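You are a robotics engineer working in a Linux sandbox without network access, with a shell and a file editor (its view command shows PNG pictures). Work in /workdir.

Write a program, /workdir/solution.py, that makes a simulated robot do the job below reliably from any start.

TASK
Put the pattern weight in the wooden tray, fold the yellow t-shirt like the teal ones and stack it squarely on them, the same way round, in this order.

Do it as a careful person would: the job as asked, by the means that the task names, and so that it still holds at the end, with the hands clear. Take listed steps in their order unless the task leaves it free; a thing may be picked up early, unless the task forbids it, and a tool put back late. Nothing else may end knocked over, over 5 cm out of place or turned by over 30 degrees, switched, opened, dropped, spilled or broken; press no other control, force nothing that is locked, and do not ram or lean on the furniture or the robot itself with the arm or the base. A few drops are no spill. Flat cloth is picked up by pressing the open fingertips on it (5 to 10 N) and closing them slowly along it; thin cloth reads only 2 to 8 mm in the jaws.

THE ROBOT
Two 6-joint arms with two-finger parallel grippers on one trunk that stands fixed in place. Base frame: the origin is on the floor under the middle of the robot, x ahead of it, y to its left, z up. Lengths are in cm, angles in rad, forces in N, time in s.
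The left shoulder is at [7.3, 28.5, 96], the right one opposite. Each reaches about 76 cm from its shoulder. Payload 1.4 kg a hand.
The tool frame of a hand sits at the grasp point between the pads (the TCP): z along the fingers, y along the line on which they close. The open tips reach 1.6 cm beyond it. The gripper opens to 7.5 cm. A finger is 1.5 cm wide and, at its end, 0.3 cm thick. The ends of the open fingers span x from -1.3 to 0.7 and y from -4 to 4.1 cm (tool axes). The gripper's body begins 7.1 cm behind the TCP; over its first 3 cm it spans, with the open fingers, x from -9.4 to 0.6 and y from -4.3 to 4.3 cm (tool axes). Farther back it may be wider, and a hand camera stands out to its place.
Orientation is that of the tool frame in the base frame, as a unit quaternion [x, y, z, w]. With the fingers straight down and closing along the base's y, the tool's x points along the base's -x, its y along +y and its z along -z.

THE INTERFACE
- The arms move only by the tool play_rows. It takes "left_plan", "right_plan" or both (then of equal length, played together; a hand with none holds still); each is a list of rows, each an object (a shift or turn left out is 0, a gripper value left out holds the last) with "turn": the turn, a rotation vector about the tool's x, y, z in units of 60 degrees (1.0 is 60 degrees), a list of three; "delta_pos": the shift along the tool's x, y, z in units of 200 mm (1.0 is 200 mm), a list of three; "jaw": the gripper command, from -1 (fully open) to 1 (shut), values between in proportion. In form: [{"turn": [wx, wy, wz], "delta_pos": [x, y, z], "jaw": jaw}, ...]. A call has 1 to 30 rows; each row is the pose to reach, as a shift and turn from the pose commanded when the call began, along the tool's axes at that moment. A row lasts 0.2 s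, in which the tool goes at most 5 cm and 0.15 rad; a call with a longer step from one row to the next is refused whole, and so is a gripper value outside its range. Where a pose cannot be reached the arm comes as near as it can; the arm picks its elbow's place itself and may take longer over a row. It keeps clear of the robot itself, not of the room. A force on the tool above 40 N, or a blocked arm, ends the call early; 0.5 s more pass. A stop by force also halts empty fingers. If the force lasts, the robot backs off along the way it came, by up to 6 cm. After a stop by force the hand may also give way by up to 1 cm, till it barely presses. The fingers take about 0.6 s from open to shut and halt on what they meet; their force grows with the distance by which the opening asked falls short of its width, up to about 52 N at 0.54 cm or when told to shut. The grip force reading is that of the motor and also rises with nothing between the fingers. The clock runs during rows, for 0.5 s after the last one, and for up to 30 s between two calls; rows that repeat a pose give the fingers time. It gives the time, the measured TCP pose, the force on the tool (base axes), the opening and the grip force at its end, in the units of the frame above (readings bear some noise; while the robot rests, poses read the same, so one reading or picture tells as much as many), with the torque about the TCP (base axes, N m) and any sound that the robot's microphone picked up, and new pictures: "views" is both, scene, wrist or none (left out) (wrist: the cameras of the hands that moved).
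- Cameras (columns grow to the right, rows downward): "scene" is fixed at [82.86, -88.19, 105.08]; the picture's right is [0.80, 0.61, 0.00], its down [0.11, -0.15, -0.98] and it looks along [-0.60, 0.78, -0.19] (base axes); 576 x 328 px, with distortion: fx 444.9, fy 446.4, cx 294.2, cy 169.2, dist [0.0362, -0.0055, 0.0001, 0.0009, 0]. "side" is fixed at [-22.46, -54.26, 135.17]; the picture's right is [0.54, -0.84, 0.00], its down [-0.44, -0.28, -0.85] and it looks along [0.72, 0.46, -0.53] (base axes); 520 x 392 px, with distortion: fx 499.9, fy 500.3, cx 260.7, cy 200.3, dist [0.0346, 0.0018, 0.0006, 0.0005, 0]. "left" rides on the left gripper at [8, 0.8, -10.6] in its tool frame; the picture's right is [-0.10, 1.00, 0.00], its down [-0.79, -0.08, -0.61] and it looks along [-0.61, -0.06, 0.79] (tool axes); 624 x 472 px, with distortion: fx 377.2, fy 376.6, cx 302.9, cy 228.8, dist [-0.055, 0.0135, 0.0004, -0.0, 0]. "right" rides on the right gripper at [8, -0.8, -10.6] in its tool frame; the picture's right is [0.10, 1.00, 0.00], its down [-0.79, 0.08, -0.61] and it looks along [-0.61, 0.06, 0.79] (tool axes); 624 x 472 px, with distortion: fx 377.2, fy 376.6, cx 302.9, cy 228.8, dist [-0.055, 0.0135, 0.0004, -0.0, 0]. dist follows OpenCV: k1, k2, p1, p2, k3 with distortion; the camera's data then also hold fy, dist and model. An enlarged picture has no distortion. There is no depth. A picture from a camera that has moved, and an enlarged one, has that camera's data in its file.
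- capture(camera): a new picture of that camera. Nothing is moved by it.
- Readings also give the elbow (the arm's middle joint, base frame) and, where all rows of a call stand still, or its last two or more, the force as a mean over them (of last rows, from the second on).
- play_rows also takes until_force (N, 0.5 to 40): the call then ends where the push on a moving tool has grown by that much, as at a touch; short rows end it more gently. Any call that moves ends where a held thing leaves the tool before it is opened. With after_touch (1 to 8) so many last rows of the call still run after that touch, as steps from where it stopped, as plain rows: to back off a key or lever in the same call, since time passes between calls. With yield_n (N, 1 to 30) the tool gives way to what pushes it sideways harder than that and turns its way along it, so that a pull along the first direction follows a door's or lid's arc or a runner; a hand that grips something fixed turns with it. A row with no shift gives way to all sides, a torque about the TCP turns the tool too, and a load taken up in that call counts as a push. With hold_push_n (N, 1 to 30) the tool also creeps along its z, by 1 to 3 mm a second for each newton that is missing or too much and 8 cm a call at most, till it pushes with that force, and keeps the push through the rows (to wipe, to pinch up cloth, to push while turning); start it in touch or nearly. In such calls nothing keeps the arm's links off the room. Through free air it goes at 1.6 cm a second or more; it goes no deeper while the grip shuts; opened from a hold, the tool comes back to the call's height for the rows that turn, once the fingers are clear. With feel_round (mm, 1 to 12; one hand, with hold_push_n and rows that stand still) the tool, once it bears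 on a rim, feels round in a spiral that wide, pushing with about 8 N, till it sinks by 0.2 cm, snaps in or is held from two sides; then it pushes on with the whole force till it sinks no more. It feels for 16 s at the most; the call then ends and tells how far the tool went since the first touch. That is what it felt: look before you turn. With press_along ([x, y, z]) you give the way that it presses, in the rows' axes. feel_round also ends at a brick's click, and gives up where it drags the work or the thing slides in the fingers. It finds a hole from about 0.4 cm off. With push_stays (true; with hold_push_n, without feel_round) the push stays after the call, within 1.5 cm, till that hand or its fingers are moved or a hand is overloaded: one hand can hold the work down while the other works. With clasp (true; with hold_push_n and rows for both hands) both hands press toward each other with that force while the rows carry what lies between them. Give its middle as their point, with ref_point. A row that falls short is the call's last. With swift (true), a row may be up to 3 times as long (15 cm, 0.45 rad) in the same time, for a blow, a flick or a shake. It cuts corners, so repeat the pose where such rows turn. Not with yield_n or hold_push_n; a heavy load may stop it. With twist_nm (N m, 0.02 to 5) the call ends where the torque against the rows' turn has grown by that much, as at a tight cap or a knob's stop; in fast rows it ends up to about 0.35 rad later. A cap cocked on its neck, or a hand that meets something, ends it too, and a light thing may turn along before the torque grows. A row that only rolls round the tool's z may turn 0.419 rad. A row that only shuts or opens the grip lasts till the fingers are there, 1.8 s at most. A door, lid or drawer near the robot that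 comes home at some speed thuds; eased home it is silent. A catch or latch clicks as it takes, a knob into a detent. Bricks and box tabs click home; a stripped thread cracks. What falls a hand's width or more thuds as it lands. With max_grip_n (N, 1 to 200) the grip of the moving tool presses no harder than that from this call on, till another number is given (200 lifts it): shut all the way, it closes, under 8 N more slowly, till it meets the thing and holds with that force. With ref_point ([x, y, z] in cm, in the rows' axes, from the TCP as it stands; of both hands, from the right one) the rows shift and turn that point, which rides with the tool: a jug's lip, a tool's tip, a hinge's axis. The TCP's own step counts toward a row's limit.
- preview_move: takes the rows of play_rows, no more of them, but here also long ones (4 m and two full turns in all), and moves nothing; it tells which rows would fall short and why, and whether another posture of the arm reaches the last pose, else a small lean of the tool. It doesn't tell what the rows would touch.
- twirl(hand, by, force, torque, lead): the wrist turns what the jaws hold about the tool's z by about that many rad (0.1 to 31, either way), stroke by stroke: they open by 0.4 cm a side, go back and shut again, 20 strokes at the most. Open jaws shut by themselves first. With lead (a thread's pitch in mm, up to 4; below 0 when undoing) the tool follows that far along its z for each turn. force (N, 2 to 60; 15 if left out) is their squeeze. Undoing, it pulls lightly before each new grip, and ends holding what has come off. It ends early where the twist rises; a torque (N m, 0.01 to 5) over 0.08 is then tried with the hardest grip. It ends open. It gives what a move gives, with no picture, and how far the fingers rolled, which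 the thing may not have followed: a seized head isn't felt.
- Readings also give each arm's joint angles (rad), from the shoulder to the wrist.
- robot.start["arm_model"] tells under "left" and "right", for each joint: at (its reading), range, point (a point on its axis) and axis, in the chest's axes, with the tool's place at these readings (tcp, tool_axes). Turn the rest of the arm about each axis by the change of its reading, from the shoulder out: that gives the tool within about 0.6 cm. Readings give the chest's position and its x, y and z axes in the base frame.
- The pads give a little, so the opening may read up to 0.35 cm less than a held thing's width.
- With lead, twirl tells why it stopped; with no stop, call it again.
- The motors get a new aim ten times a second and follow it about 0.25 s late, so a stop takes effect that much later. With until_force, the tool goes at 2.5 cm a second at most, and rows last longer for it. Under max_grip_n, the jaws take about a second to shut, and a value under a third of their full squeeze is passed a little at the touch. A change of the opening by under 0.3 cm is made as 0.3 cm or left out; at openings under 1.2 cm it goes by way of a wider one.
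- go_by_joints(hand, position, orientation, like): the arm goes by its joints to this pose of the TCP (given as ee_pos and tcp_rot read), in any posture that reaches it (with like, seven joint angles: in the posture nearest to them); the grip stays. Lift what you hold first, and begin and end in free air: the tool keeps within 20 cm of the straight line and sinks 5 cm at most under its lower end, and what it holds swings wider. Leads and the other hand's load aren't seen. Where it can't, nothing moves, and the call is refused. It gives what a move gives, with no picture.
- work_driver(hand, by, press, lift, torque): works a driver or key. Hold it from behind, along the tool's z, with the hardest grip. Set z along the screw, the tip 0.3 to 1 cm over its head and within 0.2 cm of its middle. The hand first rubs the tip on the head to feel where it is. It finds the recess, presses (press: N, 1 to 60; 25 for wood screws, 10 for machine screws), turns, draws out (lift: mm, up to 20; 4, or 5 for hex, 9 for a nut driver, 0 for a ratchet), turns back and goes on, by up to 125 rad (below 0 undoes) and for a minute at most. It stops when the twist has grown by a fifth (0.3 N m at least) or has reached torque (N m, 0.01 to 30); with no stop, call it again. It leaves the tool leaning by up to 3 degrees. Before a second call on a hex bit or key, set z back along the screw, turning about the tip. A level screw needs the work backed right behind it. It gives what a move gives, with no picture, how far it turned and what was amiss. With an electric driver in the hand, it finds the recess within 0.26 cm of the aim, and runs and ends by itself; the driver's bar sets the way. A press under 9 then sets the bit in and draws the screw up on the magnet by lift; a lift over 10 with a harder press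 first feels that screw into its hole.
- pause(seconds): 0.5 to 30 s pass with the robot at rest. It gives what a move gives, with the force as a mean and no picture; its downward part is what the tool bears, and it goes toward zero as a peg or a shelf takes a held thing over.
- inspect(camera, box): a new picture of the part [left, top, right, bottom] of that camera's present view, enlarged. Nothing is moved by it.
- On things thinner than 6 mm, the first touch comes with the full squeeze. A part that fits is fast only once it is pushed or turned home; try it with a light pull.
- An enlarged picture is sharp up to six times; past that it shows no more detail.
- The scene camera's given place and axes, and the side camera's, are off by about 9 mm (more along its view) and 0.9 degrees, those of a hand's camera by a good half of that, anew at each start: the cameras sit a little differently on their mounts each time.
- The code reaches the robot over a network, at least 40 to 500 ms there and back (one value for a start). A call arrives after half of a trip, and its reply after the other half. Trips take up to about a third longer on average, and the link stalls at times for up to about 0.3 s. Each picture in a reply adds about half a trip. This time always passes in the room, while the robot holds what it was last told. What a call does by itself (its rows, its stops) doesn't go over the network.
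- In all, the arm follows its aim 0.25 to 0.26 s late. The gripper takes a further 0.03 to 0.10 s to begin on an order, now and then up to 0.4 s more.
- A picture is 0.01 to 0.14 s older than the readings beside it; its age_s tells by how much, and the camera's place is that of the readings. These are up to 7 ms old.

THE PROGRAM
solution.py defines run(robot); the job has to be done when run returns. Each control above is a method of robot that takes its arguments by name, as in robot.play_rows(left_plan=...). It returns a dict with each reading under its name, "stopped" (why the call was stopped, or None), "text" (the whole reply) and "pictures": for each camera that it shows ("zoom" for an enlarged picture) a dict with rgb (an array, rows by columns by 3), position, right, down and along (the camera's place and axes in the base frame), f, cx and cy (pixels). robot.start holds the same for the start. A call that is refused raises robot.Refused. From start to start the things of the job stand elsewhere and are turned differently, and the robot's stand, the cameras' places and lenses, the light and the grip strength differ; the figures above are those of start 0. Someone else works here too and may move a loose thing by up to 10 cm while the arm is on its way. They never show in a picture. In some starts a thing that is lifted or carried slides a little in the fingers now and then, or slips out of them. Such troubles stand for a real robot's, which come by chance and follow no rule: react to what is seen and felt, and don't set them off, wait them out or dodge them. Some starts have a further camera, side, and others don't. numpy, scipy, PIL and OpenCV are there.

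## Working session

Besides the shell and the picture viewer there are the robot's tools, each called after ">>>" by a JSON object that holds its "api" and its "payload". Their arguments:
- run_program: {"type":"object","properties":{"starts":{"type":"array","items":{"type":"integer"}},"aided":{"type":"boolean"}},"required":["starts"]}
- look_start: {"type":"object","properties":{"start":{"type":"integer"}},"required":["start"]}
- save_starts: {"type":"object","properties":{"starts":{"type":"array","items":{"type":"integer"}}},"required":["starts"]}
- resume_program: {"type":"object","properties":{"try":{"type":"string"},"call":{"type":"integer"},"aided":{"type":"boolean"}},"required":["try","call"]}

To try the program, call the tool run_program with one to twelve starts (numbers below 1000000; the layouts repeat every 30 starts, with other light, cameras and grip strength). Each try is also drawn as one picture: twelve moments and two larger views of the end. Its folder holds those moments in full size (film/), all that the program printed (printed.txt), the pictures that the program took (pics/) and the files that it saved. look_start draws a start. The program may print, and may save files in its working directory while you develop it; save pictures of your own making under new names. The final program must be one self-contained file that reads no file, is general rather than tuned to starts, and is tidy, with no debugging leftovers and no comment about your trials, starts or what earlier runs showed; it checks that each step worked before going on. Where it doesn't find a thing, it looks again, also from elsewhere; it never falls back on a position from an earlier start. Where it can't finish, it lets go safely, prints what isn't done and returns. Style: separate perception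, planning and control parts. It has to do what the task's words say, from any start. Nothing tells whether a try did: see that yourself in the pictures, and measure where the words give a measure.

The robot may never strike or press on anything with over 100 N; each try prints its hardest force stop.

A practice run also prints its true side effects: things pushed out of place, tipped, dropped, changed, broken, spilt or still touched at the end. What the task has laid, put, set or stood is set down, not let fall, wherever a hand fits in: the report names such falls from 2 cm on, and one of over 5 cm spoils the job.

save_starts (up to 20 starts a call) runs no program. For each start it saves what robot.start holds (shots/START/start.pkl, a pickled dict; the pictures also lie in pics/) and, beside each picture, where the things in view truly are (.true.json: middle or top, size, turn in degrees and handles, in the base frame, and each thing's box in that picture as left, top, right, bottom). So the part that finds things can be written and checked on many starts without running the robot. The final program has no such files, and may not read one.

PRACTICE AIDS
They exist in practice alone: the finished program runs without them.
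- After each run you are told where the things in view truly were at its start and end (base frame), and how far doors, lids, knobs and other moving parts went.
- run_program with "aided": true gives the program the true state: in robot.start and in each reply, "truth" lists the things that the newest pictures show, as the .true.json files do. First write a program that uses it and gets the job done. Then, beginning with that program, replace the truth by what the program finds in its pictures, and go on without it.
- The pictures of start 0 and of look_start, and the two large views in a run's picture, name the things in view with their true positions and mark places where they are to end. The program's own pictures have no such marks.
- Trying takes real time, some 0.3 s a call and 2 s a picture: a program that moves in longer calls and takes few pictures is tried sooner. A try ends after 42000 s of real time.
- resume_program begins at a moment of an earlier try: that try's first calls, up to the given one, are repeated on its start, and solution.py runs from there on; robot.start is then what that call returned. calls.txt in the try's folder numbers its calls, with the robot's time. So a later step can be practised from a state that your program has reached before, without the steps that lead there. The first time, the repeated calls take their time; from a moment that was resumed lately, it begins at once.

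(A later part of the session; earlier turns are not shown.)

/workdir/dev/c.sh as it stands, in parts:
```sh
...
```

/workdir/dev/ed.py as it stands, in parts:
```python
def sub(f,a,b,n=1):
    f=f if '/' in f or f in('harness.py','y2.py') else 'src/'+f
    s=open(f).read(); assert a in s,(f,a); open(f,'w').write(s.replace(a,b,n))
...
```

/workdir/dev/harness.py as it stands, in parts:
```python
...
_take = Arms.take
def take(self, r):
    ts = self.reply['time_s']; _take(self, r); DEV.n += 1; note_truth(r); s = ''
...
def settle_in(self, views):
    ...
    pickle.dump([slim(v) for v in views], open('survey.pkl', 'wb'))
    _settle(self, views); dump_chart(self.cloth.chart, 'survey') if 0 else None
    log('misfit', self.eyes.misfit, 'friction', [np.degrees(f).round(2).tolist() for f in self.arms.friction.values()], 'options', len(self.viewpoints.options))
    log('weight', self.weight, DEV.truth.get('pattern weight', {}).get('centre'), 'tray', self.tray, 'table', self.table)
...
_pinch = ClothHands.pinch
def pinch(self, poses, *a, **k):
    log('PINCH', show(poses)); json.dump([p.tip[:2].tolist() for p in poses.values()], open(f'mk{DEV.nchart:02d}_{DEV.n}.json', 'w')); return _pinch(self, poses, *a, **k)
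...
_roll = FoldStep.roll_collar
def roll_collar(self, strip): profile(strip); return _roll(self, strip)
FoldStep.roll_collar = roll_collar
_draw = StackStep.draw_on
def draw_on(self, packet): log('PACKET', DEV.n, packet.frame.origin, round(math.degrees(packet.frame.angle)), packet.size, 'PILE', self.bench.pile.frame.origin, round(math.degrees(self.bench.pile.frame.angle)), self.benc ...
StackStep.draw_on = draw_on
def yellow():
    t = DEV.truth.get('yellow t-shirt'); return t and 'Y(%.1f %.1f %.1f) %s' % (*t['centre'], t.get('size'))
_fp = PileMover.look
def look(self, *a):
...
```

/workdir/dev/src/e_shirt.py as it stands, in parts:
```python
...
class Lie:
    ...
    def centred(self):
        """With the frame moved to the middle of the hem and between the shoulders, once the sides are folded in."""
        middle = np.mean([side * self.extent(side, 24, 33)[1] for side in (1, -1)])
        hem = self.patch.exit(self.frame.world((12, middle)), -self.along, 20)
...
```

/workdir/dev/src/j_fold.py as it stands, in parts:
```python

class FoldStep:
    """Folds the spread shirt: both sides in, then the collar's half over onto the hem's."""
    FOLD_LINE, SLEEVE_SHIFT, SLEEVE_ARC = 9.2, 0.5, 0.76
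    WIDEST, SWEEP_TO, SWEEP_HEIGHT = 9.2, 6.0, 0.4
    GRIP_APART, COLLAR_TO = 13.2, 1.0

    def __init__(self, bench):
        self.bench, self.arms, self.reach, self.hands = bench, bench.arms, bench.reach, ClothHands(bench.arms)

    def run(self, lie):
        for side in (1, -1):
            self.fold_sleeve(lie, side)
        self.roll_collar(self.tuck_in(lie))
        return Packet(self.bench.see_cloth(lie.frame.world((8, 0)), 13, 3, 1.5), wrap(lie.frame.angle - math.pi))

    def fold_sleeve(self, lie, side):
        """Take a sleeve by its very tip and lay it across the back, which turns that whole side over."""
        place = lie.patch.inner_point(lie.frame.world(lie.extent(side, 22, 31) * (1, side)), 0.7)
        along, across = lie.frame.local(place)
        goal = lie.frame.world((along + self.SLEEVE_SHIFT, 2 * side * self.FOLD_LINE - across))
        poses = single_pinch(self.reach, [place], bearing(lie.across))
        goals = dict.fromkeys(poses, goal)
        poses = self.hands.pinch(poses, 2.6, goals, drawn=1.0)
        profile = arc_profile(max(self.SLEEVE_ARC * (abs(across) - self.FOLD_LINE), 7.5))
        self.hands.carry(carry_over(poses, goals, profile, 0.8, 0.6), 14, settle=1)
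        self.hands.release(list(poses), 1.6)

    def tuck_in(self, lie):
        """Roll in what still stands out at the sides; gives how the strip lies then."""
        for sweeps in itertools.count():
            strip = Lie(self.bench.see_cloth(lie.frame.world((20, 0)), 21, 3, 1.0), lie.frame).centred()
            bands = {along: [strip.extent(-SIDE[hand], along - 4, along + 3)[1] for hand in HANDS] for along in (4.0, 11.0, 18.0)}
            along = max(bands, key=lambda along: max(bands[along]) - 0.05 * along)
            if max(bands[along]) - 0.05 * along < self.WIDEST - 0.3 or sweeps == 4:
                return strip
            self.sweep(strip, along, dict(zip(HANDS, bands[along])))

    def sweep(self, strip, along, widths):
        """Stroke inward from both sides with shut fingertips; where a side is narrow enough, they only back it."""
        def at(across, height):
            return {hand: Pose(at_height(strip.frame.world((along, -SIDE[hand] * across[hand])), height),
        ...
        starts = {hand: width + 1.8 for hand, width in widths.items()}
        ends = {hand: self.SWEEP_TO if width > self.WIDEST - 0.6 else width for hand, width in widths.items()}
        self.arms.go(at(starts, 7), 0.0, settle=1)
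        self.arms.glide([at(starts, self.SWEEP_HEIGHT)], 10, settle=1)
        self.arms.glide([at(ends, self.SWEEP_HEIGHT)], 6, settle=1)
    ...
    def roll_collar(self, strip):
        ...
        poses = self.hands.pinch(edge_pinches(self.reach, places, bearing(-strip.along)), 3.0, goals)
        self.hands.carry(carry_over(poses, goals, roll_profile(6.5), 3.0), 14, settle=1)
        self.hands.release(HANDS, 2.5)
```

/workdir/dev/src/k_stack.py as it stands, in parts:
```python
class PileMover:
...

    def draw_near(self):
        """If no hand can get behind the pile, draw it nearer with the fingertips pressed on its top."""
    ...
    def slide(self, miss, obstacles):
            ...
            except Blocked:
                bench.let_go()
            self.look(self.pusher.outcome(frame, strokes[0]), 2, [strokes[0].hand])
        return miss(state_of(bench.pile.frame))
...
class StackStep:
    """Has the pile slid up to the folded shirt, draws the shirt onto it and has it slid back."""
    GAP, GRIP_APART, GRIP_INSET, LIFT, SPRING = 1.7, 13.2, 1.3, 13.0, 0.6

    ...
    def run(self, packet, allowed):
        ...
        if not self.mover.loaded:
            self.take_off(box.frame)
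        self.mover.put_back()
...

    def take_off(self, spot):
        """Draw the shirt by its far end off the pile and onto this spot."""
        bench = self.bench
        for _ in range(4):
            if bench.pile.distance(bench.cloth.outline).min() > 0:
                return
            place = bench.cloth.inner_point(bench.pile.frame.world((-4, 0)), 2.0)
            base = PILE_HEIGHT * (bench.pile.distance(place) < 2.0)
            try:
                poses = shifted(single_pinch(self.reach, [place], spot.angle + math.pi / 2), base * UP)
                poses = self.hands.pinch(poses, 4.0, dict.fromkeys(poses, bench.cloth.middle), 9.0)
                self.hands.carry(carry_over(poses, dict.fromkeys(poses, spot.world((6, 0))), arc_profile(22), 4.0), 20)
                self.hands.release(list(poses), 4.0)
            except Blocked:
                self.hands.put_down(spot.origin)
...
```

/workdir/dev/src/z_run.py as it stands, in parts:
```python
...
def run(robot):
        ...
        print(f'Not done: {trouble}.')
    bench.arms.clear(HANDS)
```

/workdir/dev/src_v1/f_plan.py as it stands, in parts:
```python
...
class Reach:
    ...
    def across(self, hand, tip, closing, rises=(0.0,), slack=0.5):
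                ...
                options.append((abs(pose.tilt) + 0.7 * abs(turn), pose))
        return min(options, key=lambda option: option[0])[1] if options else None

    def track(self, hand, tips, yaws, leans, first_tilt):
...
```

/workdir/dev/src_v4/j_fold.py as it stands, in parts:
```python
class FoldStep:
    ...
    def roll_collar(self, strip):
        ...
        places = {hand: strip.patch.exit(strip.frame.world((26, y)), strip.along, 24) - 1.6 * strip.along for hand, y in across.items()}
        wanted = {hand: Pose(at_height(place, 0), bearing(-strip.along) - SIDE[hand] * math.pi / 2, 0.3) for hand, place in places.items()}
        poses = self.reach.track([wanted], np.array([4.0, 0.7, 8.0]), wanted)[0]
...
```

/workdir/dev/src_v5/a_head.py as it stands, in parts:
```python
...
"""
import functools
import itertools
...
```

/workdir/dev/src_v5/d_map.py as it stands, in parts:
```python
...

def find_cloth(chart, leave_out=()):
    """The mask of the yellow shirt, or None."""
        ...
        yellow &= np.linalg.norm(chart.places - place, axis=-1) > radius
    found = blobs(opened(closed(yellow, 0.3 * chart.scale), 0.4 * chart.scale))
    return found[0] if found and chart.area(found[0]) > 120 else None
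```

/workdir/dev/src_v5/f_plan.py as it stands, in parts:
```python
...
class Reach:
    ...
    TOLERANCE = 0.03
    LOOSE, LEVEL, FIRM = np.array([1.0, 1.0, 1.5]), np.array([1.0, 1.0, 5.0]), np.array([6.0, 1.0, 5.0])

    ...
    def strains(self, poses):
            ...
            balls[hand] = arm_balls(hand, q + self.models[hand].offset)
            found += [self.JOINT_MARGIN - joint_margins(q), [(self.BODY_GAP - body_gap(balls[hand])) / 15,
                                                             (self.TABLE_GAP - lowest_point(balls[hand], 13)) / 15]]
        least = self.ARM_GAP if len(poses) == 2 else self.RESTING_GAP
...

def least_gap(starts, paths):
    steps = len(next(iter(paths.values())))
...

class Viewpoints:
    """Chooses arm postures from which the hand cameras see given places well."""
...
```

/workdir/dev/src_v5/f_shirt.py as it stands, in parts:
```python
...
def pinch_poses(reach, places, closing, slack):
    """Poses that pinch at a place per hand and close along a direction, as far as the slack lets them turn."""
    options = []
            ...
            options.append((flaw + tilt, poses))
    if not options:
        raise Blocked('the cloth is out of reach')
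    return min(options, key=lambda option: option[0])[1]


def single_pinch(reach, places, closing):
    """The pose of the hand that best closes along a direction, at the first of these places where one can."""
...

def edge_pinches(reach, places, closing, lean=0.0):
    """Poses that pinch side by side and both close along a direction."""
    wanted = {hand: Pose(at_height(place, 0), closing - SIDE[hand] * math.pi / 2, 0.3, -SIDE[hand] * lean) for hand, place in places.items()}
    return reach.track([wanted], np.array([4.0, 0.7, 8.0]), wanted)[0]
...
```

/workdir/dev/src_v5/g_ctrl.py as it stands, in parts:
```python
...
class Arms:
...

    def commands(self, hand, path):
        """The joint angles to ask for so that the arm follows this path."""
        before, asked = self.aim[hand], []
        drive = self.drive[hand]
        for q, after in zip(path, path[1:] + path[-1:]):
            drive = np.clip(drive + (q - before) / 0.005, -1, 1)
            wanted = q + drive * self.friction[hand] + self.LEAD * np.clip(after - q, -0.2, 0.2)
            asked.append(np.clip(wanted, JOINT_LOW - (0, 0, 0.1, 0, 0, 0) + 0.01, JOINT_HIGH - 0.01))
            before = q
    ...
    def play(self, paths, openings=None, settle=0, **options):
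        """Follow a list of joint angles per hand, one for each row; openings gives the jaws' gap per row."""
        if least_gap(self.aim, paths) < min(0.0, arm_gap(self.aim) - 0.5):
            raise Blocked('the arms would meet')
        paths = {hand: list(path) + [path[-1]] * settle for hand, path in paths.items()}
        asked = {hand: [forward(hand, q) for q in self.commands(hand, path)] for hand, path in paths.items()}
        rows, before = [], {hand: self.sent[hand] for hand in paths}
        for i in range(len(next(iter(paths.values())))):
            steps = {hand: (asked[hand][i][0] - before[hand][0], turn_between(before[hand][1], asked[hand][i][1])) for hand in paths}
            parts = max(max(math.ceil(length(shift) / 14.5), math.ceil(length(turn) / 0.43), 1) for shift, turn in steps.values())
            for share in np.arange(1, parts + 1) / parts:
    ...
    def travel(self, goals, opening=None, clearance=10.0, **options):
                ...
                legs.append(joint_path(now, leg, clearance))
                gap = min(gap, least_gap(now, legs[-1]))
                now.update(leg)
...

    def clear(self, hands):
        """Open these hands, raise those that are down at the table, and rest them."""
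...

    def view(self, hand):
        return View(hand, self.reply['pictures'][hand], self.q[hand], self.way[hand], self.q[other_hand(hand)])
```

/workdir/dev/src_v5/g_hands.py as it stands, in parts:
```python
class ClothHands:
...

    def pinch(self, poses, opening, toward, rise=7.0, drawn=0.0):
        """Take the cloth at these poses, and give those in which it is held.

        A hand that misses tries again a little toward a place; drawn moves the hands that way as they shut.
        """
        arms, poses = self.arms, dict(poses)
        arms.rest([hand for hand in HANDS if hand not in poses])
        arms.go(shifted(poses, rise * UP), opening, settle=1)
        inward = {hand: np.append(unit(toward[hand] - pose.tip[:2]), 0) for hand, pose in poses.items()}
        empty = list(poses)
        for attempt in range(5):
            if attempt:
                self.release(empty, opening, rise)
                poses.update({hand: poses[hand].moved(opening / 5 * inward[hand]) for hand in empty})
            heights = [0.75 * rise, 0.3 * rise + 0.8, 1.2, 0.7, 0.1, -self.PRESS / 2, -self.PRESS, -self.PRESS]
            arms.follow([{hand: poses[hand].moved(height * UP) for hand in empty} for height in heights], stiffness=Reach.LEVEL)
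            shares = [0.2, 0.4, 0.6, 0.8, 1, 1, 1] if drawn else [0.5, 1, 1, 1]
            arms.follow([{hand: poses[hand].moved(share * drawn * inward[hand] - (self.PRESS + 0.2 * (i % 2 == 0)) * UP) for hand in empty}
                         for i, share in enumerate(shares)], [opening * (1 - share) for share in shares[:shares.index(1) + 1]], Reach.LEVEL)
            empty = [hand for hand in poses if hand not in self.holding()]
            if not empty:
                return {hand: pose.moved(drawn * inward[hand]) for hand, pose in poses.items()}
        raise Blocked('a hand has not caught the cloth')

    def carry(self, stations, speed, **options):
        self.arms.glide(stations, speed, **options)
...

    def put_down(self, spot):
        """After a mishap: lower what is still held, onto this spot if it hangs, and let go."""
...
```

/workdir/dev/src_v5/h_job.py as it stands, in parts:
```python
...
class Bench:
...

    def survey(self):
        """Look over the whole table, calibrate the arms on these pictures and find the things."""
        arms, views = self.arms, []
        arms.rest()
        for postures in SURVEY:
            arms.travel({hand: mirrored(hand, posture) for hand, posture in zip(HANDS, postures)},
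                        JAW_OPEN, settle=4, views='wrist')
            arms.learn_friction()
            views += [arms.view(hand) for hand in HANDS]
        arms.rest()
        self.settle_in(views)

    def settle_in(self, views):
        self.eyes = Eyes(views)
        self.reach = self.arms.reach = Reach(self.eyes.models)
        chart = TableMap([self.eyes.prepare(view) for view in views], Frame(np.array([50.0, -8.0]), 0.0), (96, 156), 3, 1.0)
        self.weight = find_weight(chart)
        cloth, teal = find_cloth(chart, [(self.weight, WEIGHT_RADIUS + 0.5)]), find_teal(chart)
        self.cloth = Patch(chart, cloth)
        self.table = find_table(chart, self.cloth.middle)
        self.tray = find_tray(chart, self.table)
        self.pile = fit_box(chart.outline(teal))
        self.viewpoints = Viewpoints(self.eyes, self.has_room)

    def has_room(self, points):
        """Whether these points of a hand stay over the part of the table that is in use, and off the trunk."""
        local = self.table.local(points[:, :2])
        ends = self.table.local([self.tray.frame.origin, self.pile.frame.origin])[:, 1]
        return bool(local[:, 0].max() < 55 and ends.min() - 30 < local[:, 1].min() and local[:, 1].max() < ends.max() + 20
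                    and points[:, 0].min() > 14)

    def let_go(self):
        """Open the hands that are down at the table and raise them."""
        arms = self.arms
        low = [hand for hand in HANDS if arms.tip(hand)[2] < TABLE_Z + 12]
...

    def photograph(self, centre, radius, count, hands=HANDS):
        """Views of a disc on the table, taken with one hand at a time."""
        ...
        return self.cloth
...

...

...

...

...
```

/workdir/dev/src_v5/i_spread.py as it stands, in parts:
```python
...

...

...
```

```bash
cd /workdir/dev; cat > /tmp/e1.py <<'E'
from ed import *
# ---- control
sub('g_ctrl.py','''    def commands(self, hand, path):
        """The joint angles to ask for so that the arm follows this path."""
        before, asked = self.aim[hand], []
        drive = self.drive[hand]
        for q, after in zip(path, path[1:] + path[-1:]):
            drive = np.clip(drive + (q - before) / 0.005, -1, 1)
            wanted = q + drive * self.friction[hand] + self.LEAD * np.clip(after - q, -0.2, 0.2)
''','''    def commands(self, hand, path, gaps):
        """The joint angles to ask for so that the arm follows this path; they lead it only where there is room."""
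        before, asked = self.aim[hand], []
        drive = self.drive[hand]
        for q, after, gap in zip(path, path[1:] + path[-1:], gaps):
            drive = np.clip(drive + (q - before) / 0.005, -1, 1)
            most = np.clip(min(gap - 2.5, body_gap(arm_balls(hand, q))) / 25, 0, 0.2)
            wanted = q + drive * self.friction[hand] + self.LEAD * np.clip(after - q, -most, most)
''')
sub('g_ctrl.py','''        if least_gap(self.aim, paths) < min(0.0, arm_gap(self.aim) - 0.5):
            raise Blocked('the arms would meet')
        paths = {hand: list(path) + [path[-1]] * settle for hand, path in paths.items()}
        asked = {hand: [forward(hand, q) for q in self.commands(hand, path)] for hand, path in paths.items()}
''','''        paths = {hand: list(path) + [path[-1]] * settle for hand, path in paths.items()}
        gaps = gaps_along(self.aim, paths)
        if min(gaps) < min(0.0, arm_gap(self.aim) - 0.5):
            raise Blocked('the arms would meet')
        asked = {hand: [forward(hand, q) for q in self.commands(hand, path, gaps)] for hand, path in paths.items()}
''')
sub('g_ctrl.py','gap = min(gap, least_gap(now, legs[-1]))','gap = min(gap, *gaps_along(now, legs[-1]))')
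cut('f_plan.py','def least_gap','class Viewpoints','''def gaps_along(starts, paths):
    """The gap between the arms at each step of their paths."""
    return [arm_gap({**starts, **dict(zip(paths, step))}) for step in zip(*paths.values())]


''')
cut('g_ctrl.py','    def clear(self, hands)','    def view(','''    def let_go(self, hands=HANDS):
        """Open these hands and raise those that are down at the table, by whichever way is free."""
        self.jaws(hands, JAW_OPEN, settle=1)
        for aside in (0.0, 3.0, 6.0):
            for hand in [hand for hand in hands if self.tip(hand)[2] < TABLE_Z + 10]:
                pose = self.pose[hand] = self.reach.pose(hand, self.aim[hand])
                freed = Pose(pose.tip + aside * np.array([0.5, 0.5 * SIDE[hand], 0.7]), pose.yaw, pose.tilt - aside / 30, pose.lean)
                with contextlib.suppress(Blocked):
                    self.glide([freed, freed.moved(12 * UP)], 20 - 2 * aside)
        if self.adrift.intersection(hands):
            self.rest(hands)

''')
sub('a_head.py','import functools','import contextlib\nimport functools')
sub('f_plan.py','''            found += [self.JOINT_MARGIN - joint_margins(q), [(self.BODY_GAP - body_gap(balls[hand])) / 15,
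''','''            found += [self.JOINT_MARGIN - joint_margins(q), [(self.BODY_GAP - body_gap(arm_balls(hand, q))) / 15,
''')
sub('f_plan.py',"LOOSE, LEVEL, FIRM = np.array([1.0, 1.0, 1.5]), np.array([1.0, 1.0, 5.0]), np.array([6.0, 1.0, 5.0])","LOOSE, LEVEL = np.array([1.0, 1.0, 1.5]), np.array([1.0, 1.0, 5.0])")
# ---- hands
cut('g_hands.py','    def pinch(','    def carry(','''    def pinch(self, poses, opening, toward, rise=7.0, drawn=0.0):
        """Take the cloth at these poses, and give those in which it is held.

        A hand that misses tries again a little toward a place; drawn moves the hands that way as they shut.
        """
        arms, poses = self.arms, dict(poses)
        arms.rest([hand for hand in HANDS if hand not in poses])
        arms.go(shifted(poses, rise * UP), opening, settle=1)
        inward = {hand: np.append(unit(toward[hand] - pose.tip[:2]), 0) for hand, pose in poses.items()}
        heights = [0.75 * rise, 0.3 * rise + 0.8, 1.2, 0.7, 0.1, -self.PRESS / 2, -self.PRESS, -self.PRESS]
        shares = [0.2, 0.4, 0.6, 0.8, 1, 1, 1] if drawn else [0.5, 1, 1, 1]
        for _ in range(5):
            arms.follow([shifted(poses, height * UP) for height in heights], stiffness=Reach.LEVEL)
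            arms.follow([{hand: pose.moved(share * drawn * inward[hand] - (self.PRESS + 0.2 * (i % 2 == 0)) * UP) for hand, pose in poses.items()}
                         for i, share in enumerate(shares)], [opening * (1 - share) for share in shares[:shares.index(1) + 1]], Reach.LEVEL)
            empty = set(poses) - set(self.holding())
            if not empty:
                return {hand: pose.moved(drawn * inward[hand]) for hand, pose in poses.items()}
            self.release(list(poses), opening, rise)
            poses.update({hand: poses[hand].moved(opening / 5 * inward[hand]) for hand in empty})
        raise Blocked('a hand has not caught the cloth')

''')
cut('g_hands.py','    def put_down(',None,'''    def gather(self, place, base, middle, spot):
        """Lift the cloth with one hand, at a place that lies so high, and lower it onto a spot."""
        hand = min(HANDS, key=lambda hand: reach_distance(hand, place))
        poses = shifted(single_pinch(self.arms.reach, place, outward(hand, place) + math.pi / 2), base * UP)
        poses = self.pinch(poses, 4.0, dict.fromkeys(poses, middle), 10.0)
        self.carry([shifted(poses, 12 * UP)], 20)
        self.lower(*poses, spot, 30.0)
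        self.release(list(poses), 4.0)

    def lower(self, hand, spot, height):
        self.arms.go({hand: Pose(at_height(spot, height), outward(hand, spot), 0.3)})
        self.arms.glide([{hand: Pose(at_height(spot, 5), outward(hand, spot))}])

    def put_down(self, spot):
        """After a mishap: lower what is still held, onto this spot if it hangs, and let go."""
        arms, held = self.arms, self.holding()
        arms.pose.update({hand: arms.reach.pose(hand, arms.aim[hand]) for hand in HANDS})
        heights = {hand: arms.pose[hand].tip[2] - TABLE_Z for hand in held}
        with contextlib.suppress(Blocked):
            if len(held) == 1 and heights[held[0]] > 12:
                arms.let_go([other_hand(held[0])])
                arms.rest([other_hand(held[0])])
                self.lower(held[0], spot, heights[held[0]])
            elif held:
                arms.glide([{hand: arms.pose[hand].moved(min(5 - heights[hand], 0) * UP) for hand in held}])
        arms.let_go()
''')
cut('f_shirt.py','def single_pinch','def edge_pinches','''def single_pinch(reach, place, closing):
    """The pose of the hand that best closes along a direction at this place."""
    options = []
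    for hand in HANDS:
        poses = reach.settle({hand: Pose(at_height(place, 0.0), closing_yaw(hand, place, closing))}, Reach.LEVEL)
        if poses and abs(poses[hand].lean) < 0.1:
            askew = abs(wrap(poses[hand].yaw + math.pi / 2 - closing, math.pi))
            options.append((2 * askew + abs(poses[hand].tilt) + 0.02 * reach_distance(hand, place), poses))
    if not options:
        raise Blocked('the cloth is out of reach')
    return min(options, key=lambda option: option[0])[1]


''')
sub('f_shirt.py','def edge_pinches(reach, places, closing, lean=0.0):','def edge_pinches(reach, places, closing):')
sub('f_shirt.py',', 0.3, -SIDE[hand] * lean) for hand, place',', 0.3) for hand, place')
# ---- bench
cut('h_job.py','    def survey(self)','    def has_room','''    def survey(self):
        """Look over the whole table, calibrate the arms on these pictures and find the things."""
        arms, views = self.arms, []
        arms.rest()
        for swing in (0, -14, 8):
            for postures in SURVEY:
                arms.travel({hand: mirrored(hand, np.add(posture, (swing, 0, 0, 0, 0, 0))) for hand, posture in zip(HANDS, postures)},
                            JAW_OPEN, settle=4, views='wrist')
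                arms.learn_friction()
                views += [arms.view(hand) for hand in HANDS]
            arms.rest()
            missing = self.settle_in(views)
            if not missing:
                return
        raise Unfinished(f'{missing} is not to be seen')

    def settle_in(self, views):
        """Find the things in these views; gives the name of one that they do not show."""
        self.eyes = Eyes(views)
        self.reach = self.arms.reach = Reach(self.eyes.models)
        chart = TableMap([self.eyes.prepare(view) for view in views], Frame(np.array([50.0, -8.0]), 0.0), (96, 156), 3, 1.0)
        self.weight = find_weight(chart)
        cloth, teal = find_cloth(chart, self.weight), find_teal(chart)
        if cloth is None or teal is None:
            return 'the yellow t-shirt' if cloth is None else 'the teal pile'
        self.cloth, self.pile = Patch(chart, cloth), fit_box(chart.outline(teal))
        self.table = find_table(chart, self.cloth.middle)
        self.tray = find_tray(chart, self.table)
        if self.tray is None:
            return 'the wooden tray'
        self.viewpoints = Viewpoints(self.eyes, self.has_room)
        return None

''')
cut('h_job.py','    def let_go(self)','    def photograph','')
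sub('h_job.py',"find = functools.partial(find_cloth, leave_out=[(self.weight, WEIGHT_RADIUS + 1)])\n        self.cloth = self.see('the yellow t-shirt', find,","self.cloth = self.see('the yellow t-shirt', functools.partial(find_cloth, weight=self.weight),")
cut('d_map.py','def find_cloth','    found = blobs(opened(closed(yellow','''def find_cloth(chart, weight):
    """The mask of the yellow shirt, or None; the brass weight is left out if its place is known."""
    yellow = is_yellow(chart.tones)
    if weight is not None:
        yellow &= np.linalg.norm(chart.places - weight, axis=-1) > WEIGHT_RADIUS + 0.7
''')
cut('h_job.py','''    def run(self):
        bench = self.bench
        for _ in range(8):''','    def look_again','''    def run(self):
        bench = self.bench
        if bench.weight is None:
            bench.weight = bench.cloth.middle
            self.look_again()
        for _ in range(12):
            try:
                self.move_on()
            except Blocked:
                self.arms.let_go()
            self.look_again()
            if bench.tray.distance(bench.weight) < -WEIGHT_RADIUS:
                return
        raise Unfinished('the pattern weight would not go into the tray')

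''')
s=open('src/h_job.py').read()
s=s.replace("return bench.let_go()","return arms.let_go([hand])").replace("        bench.let_go()\n        return False","        self.beyond = (self.beyond + 1.4) % 2.1 - 0.7\n        arms.let_go([hand])\n        return False")
s=s.replace('''        self.bench, self.arms, self.reach = bench, bench.arms, bench.reach
''','''        self.bench, self.arms, self.reach = bench, bench.arms, bench.reach
        self.beyond = 0.1
''')
s=s.replace('''        bench, arms = self.bench, self.arms

        def above(height):
            return {hand: Pose(at_height(bench.weight, height), outward(hand, bench.weight), tilt)}
''','''        """Grip the weight by its foot; after a miss, the next grip reaches a little more or less far."""
        bench, arms = self.bench, self.arms

        def above(height):
            away = outward(hand, bench.weight)
            return {hand: Pose(at_height(bench.weight + (self.beyond + 0.5 * tilt) * heading(away), height), away, tilt)}
''')
open('src/h_job.py','w').write(s)
# ---- spread
cut('i_spread.py','    def lay_again','    def take(','''    def choices(self, lie, held):
        """Ends to hang the shirt by, each with a place per hand, the most promising first."""
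        ends, patch = ('hem', 'shoulders') if held == 'shoulders' else ('shoulders', 'hem'), lie.patch
        corners = {'hem': [lie.hem_corner(side) for side in (-1, 1)], 'shoulders': [lie.shoulder(side) for side in (-1, 1)]}
        if lie.score > self.GOOD_FIT:
            order = -1 if lie.is_face_up() else 1
            yield from ((end, dict(zip(HANDS, corners[end][::order]))) for end in ends)
        if lie.score > (self.ROUGH_FIT if held == 'hem' else self.GOOD_FIT):
            yield from ((end, uncrossed(corners[end])) for end in ends)
        if held and patch.area > self.HEAP_AREA:
            yield ends[0], uncrossed(end_corners(patch, self.site.angle + (ends[0] == 'shoulders') * math.pi))
        yield 'shoulders', dict(zip(HANDS, far_corners(patch)))
        yield 'shoulders', uncrossed(far_corners(patch))

    def lay_again(self, lie, held):
        """Hang the shirt by an end and lay it, or heap it up where both hands reach it; gives the end that was held."""
        for end, grips in self.choices(lie, held):
            crossed = abs(pair_frame(grips).angle) > 1.7
            poses = self.poses_for({other_hand(hand): place for hand, place in grips.items()} if crossed else grips)
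            if poses and crossed:
                poses = self.poses_for(self.hand_over(self.take(poses)))
                if not poses:
                    return None
            if poses:
                span = self.take(poses)
                self.push_out(span) if end == 'hem' else self.drag_in(span, held is None)
                return end
        self.hands.gather(lie.patch.inner_point(self.middle, 2.5), 0.0, lie.patch.middle, self.middle)
        return None

    def poses_for(self, grips):
        """Poses that pinch the cloth near a place per hand, or None."""
        bench = self.bench
        on_table = bench.table.local(bench.cloth.chart.places)[..., 0] > 1.5
        places = {hand: bench.cloth.inner_point(place, self.INSET, on_table) for hand, place in grips.items()}
        angle = pair_frame(places).angle
        return pinch_poses(self.reach, places, angle + math.pi / 2, 1.2 if abs(angle) < 1 else 0.3)

''')
cut('i_spread.py','    def take(','        span = Span(poses)','''    def take(self, poses):
        """Pinch the cloth and lift it a little."""
        poses = self.hands.pinch(poses, self.OPENING, dict.fromkeys(HANDS, self.bench.cloth.middle), 10.0)
''')
sub('i_spread.py','def hand_over(self, grips):','def hand_over(self, span):')
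sub('i_spread.py',"        span = self.take({other_hand(hand): place for hand, place in grips.items()})\n","")
sub('f_shirt.py','''    if not options:
        raise Blocked('the cloth is out of reach')
    return min(options, key=lambda option: option[0])[1]
''','''    return min(options, key=lambda option: option[0])[1] if options else None
''')
sub('f_shirt.py','as far as the slack lets them turn."""','as far as the slack lets them turn; or None."""')
# ---- fold
sub('e_shirt.py','middle = np.mean([side * self.extent(side, 24, 33)[1] for side in (1, -1)])','middle = np.median([self.extent(1, x, x + 2)[1] - self.extent(-1, x, x + 2)[1] for x in range(16, 35, 2)]) / 2')
cut('j_fold.py','class FoldStep','    def sweep','''class FoldStep:
    """Folds the spread shirt: both sides in, then the collar's half over onto the hem's."""
    FOLD_LINE, WIDEST, SWEEP_TO, SWEEP_DIP, SWEEP_HEIGHT = 9.0, 8.3, 5.2, 0.4, 0.4
    GRIP_APART, COLLAR_TO = 12.6, 1.0

    def __init__(self, bench):
        self.bench, self.arms, self.reach, self.hands = bench, bench.arms, bench.reach, ClothHands(bench.arms)

    def run(self, lie):
        for side in (1, -1):
            self.turn_in(lie, side, (22, 31), 7.5)
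        self.roll_collar(self.tuck_in(lie))
        return Packet(self.bench.see_cloth(lie.frame.world((8, 0)), 13, 3, 1.5), wrap(lie.frame.angle - math.pi))

    def turn_in(self, lie, side, stretch, least_arc):
        """Take what reaches out farthest on a stretch of one side by its very tip, and lay it across the back."""
        place = lie.patch.inner_point(lie.frame.world(lie.extent(side, *stretch) * (1, side)), 0.7)
        along, across = lie.frame.local(place) * (1, side)
        poses = single_pinch(self.reach, place, bearing(lie.across))
        goals = dict.fromkeys(poses, lie.frame.world((along + 0.5, side * min(2 * self.FOLD_LINE - across, 3.0))))
        poses = self.hands.pinch(poses, 2.6, goals, drawn=1.0)
        self.hands.carry(carry_over(poses, goals, arc_profile(max(0.76 * (across - self.FOLD_LINE), least_arc)), 0.8, 0.6), 14, settle=1)
        self.hands.release(list(poses), 1.6)

    def tuck_in(self, lie):
        """Turn or roll in what still stands out at the sides; gives how the strip lies then."""
        flaps = [(side, *flap) for flap in (((-2, 7), 12.2), ((21, 34), 10.3)) for side in (1, -1)]
        sweeps = [4.0, 4.0, 11.0, 18.0]
        while True:
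            strip = Lie(self.bench.see_cloth(lie.frame.world((20, 0)), 21, 3, 1.0), lie.frame).centred()
            jutting = [(side, stretch, most) for side, stretch, most in flaps if strip.extent(side, *stretch)[1] > most]
            widths = {along: {hand: strip.extent(-SIDE[hand], along - 4, along + 3)[1] for hand in HANDS} for along in sweeps}
            wide = [along for along in sweeps if max(widths[along].values()) > self.WIDEST + 0.06 * along]
            if jutting:
                flaps.remove(jutting[0])
                self.turn_in(strip, *jutting[0][:2], 4.5)
            elif wide:
                sweeps.remove(wide[0])
                self.sweep(strip, wide[0], widths[wide[0]])
            else:
                return strip

''')
sub('j_fold.py','if width > self.WIDEST - 0.6 else width','if width > self.WIDEST - 0.3 else width')
sub('j_fold.py','self.arms.glide([at(starts, self.SWEEP_HEIGHT)], 10, settle=1)','self.arms.glide([at(starts, self.SWEEP_DIP)], 10, settle=1)')
cut('j_fold.py','    def roll_collar','        self.hands.carry(carry_over(poses, goals, roll','''    def roll_collar(self, strip):
        """Take the strip by both corners at the collar and roll that half over."""
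        on_table = self.bench.table.local(strip.patch.chart.places)[..., 0] > 1.0
        places = {hand: strip.patch.inner_point(strip.frame.world((36.0, -SIDE[hand] * self.GRIP_APART / 2)), 1.6, on_table) for hand in HANDS}
        corners = {hand: strip.frame.local(place) for hand, place in places.items()}
        goals = {hand: strip.frame.world((self.COLLAR_TO + 0.7 * (34.8 - x), y)) for hand, (x, y) in corners.items()}
        poses = self.hands.pinch(edge_pinches(self.reach, places, bearing(-strip.along)), 3.0, dict.fromkeys(HANDS, strip.frame.world((26, 0))))
''')
# ---- stack
cut('k_stack.py','    def __init__(self, bench):','    def draw_near','''    def __init__(self, bench):
        self.bench, self.arms, self.pusher = bench, bench.arms, Pusher(bench.reach)
        self.loaded, self.home = False, None

    def look(self, guess, count=2, hands=HANDS):
        find, height = functools.partial(find_teal, loaded=self.loaded), PILE_HEIGHT + (1.5 if self.loaded else -1)
        self.bench.pile = square_up(self.bench.see('the teal pile', find, guess.origin, 13, count, height, hands).outline, guess.angle)

    def fetch(self, goal, obstacles):
        bench, last_seen = self.bench, self.bench.pile.frame.origin
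        patch = bench.see('the teal pile', find_teal, last_seen, 15, 3, PILE_HEIGHT - 1)
        bench.pile = turned_to_collar(patch.chart.views, patch.outline, PILE_HEIGHT, bench.table.angle)
        if self.home is None or length(bench.pile.frame.origin - last_seen) > 3:
            self.home = bench.pile.frame
        try:
            self.draw_near()
        except Blocked:
            self.arms.let_go()
            self.look(bench.pile.frame, 3)
        return self.slide(miss_of(goal, 0.8, 0.08), obstacles)

    def put_back(self):
        return self.slide(miss_of(self.home, 0.8, 0.1), [])

''')
sub('k_stack.py','                bench.let_go()','                self.arms.let_go()')
cut('k_stack.py','    def take_off','    def draw_on','''    def take_off(self, spot):
        """Lift the shirt off the pile and onto this spot."""
        bench = self.bench
        for _ in range(4):
            if bench.pile.distance(bench.cloth.outline).min() > 0 and bench.pile.distance(bench.cloth.middle) > 0:
                return
            place = bench.cloth.inner_point(bench.pile.frame.origin, 2.5)
            try:
                self.hands.gather(place, PILE_HEIGHT * (bench.pile.distance(place) < 2.0), bench.cloth.middle, spot)
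            except Blocked:
                self.hands.put_down(spot)
            bench.see_cloth(spot, 20, 3)

''')
sub('k_stack.py','self.take_off(box.frame)','self.take_off(box.frame.world((3, 0)))')
sub('k_stack.py','GAP, GRIP_APART, GRIP_INSET, LIFT, SPRING = 1.7, 13.2,','GAP, GRIP_APART, GRIP_INSET, LIFT, SPRING = 1.7, 12.6,')
sub('z_run.py','bench.arms.clear(HANDS)','bench.arms.let_go()\n    bench.arms.rest()')
sub('harness.py','    _settle(self, views); dump_chart(self.cloth.chart, \'survey\') if 0 else None\n','    r = _settle(self, views)\n    if r: log("MISSING", r); return r\n')
E
PYTHONPATH=. python3 /tmp/e1.py; grep -n "least_gap\|leave_out\|\.clear(\|bench.let_go\|FIRM" src/*.py; grep -n "def unit" -A3 src/b_kin.py
cat >> harness.py <<'E'
_ti = FoldStep.turn_in
def turn_in(self, lie, side, st, arc): log('TURN', side, lie.extent(side, *st)); return _ti(self, lie, side, st, arc)
FoldStep.turn_in = turn_in
_sw = FoldStep.sweep
def sweep(self, strip, along, w): log('SWEEP', along, np.array(list(w.values()))); return _sw(self, strip, along, w)
FoldStep.sweep = sweep
_push = PileMover.push
def push(self, hand, rows):
    try: return _push(self, hand, rows)
    except Blocked:
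        snap('stop', self.bench.pile.frame.origin, 20); cv2.imwrite(f'sn99_{DEV.n}.png', self.arms.robot.capture(camera=hand)['pictures'][hand]['rgb'][..., ::-1]); raise
PileMover.push = push
E
cat > y2.py <<'E'
def fakery(b, robot):
    WeightStep(b).move_on(); b.weight = b.tray.frame.origin
    robot.weight = False; ClothHands.stretch = lambda *a: None; ClothHands.holding = lambda s: HANDS
    b.site = choose_site(b.table, [b.tray, b.pile]); F = Frame(b.site.world((38.5, 0)), b.site.angle + math.pi)
    S = SpreadStep(b); S.lay_again(Lie.fitted(b.see_cloth(b.cloth.middle, 18, 3), F.angle), None); S.hands.gather(b.cloth.middle, 0, S.middle, S.middle); S.hands.put_down(S.middle)
    SpreadStep.run = lambda s: (robot.paint(F.world(PATTERN.outline)), Lie.fitted(b.see_cloth(b.site.world((19, 0)), 26, 5), F.angle))[1]
    _t, _r = FoldStep.tuck_in, FoldStep.roll_collar
    FoldStep.tuck_in = lambda s, l: (robot.paint(F.world([(0, 13), (14, 9), (36, 8.5), (38.5, 4), (38.5, -4), (36, -8.5), (0, -9)])), _t(s, l))[1]
    FoldStep.roll_collar = lambda s, l: (_r(s, l), robot.paint(F.world([(-0.8, 8.7), (18.8, 8.7), (18.8, -8.7), (-0.8, -8.7)])))
    def fp(s, g, *a): b.pile = Box(g, PILE_SIZE + 2); s.loaded and robot.paint(b.pile.corners())
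    PileMover.look = fp; _d = StackStep.draw_on
    StackStep.draw_on = lambda s, p: (_d(s, p), robot.paint(b.pile.corners()))
def body(robot):
    b = Bench(robot); b.survey()
    v = VAR.get(DEV.layout, 0); log('VAR', v)
    fakery(b, robot) if dry(robot) else WeightStep(b).run()
    b.site = choose_site(b.table, [b.tray, b.pile])
    for i in range(5):
        variant(v + i)
        try: packet = FoldStep(b).run(SpreadStep(b).run())
        except Blocked: ClothHands(b.arms).put_down(b.cloth.middle); continue
        f = packet.flaws().max(); t = b.arms.reply['time_s']
        if f < 1.0 and (t > TMIN or dry(robot)): log('END', StackStep(b).run(packet, 3.0)); break
        if t > TMIN + 150: break
    b.arms.let_go(); b.arms.rest()
def run(robot): devrun(robot, body)
E
cat > v1.py <<'E'
VAR = {k: i % 2 for i, k in enumerate((1, 2, 8, 15, 20, 22, 24, 27, 28, 29, 14, 10))}; TMIN = 800
def variant(v):
    FoldStep.SWEEP_DIP = (0.4, -0.4)[v % 2]; log('DIP', FoldStep.SWEEP_DIP)
E
./build.sh v1.py y2.py && for k in 1 27 29; do (timeout 560 python3 fake.py $k 2>&1 | tail -3; grep -E "^(END|BLOCK|TURN|SWEEP)" ../tmp/fake/log.txt | tr '\n' ' ' | ./c.sh 300; echo) ; done
```

```text
64:def unit(vector):
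65-    return np.asarray(vector, float) / max(length(vector), 1e-9)
66-
67-

real 10
1 51.0


real 11
27 57.19999999999999


real 11
29 52.4
```

```bash
cd /workdir/dev; tail -8 ../tmp/fake/log.txt | cut -c1-200
```

```text
  File "/workdir/solution.py", line 1516, in glide
    self.follow(rows_through([self.poses(stations[0]), *stations], speed), [opening], **options)
                              ~~~~~~~~~~^^^^^^^^^^^^^
  File "/workdir/solution.py", line 1506, in poses
    return {hand: self.pose[hand] for hand in hands}
                                              ^^^^^
TypeError: 'Pose' object is not iterable
```

```bash
cd /workdir/dev; python3 - <<'E'
from ed import *
sub('g_ctrl.py','self.glide([freed, freed.moved(12 * UP)], 20 - 2 * aside)','self.glide([{hand: freed}, {hand: freed.moved(12 * UP)}], 20 - 2 * aside)')
E
./build.sh v1.py y2.py && for k in 1 27 29; do (timeout 560 python3 fake.py $k 2>&1 | tail -3; grep -E "^(END|BLOCK|TURN|SWEEP|[A-Za-z]*Error)" ../tmp/fake/log.txt | tr '\n' ' ' | ./c.sh 400; echo) ; done
```

```text
real 29
1 489.80000000000024
TURN 1 [28.8 20.7] TURN -1 [29.1 20.7] TURN 1 [-0.3 12.6] SWEEP 4.0 [8.8 12.6] SWEEP 4.0 [8.8 12.6] SWEEP 11.0 [8.7 10.6] END 0.8104326467961682 

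real 29
27 426.00000000000034
TURN 1 [29.1 20.7] TURN -1 [28.7 20.8] TURN 1 [0.7 12.5] SWEEP 4.0 [9 12.5] SWEEP 4.0 [9 12.5] SWEEP 11.0 [8.8 10.6] END 1.1886708904803165 

real 32
29 449.8000000000003
TURN 1 [28.5 20.9] TURN -1 [28.8 21] TURN 1 [0.5 12.7] SWEEP 4.0 [8.8 12.7] SWEEP 4.0 [8.8 12.7] SWEEP 11.0 [8.8 10.8] END 0.3644595946959788 
```

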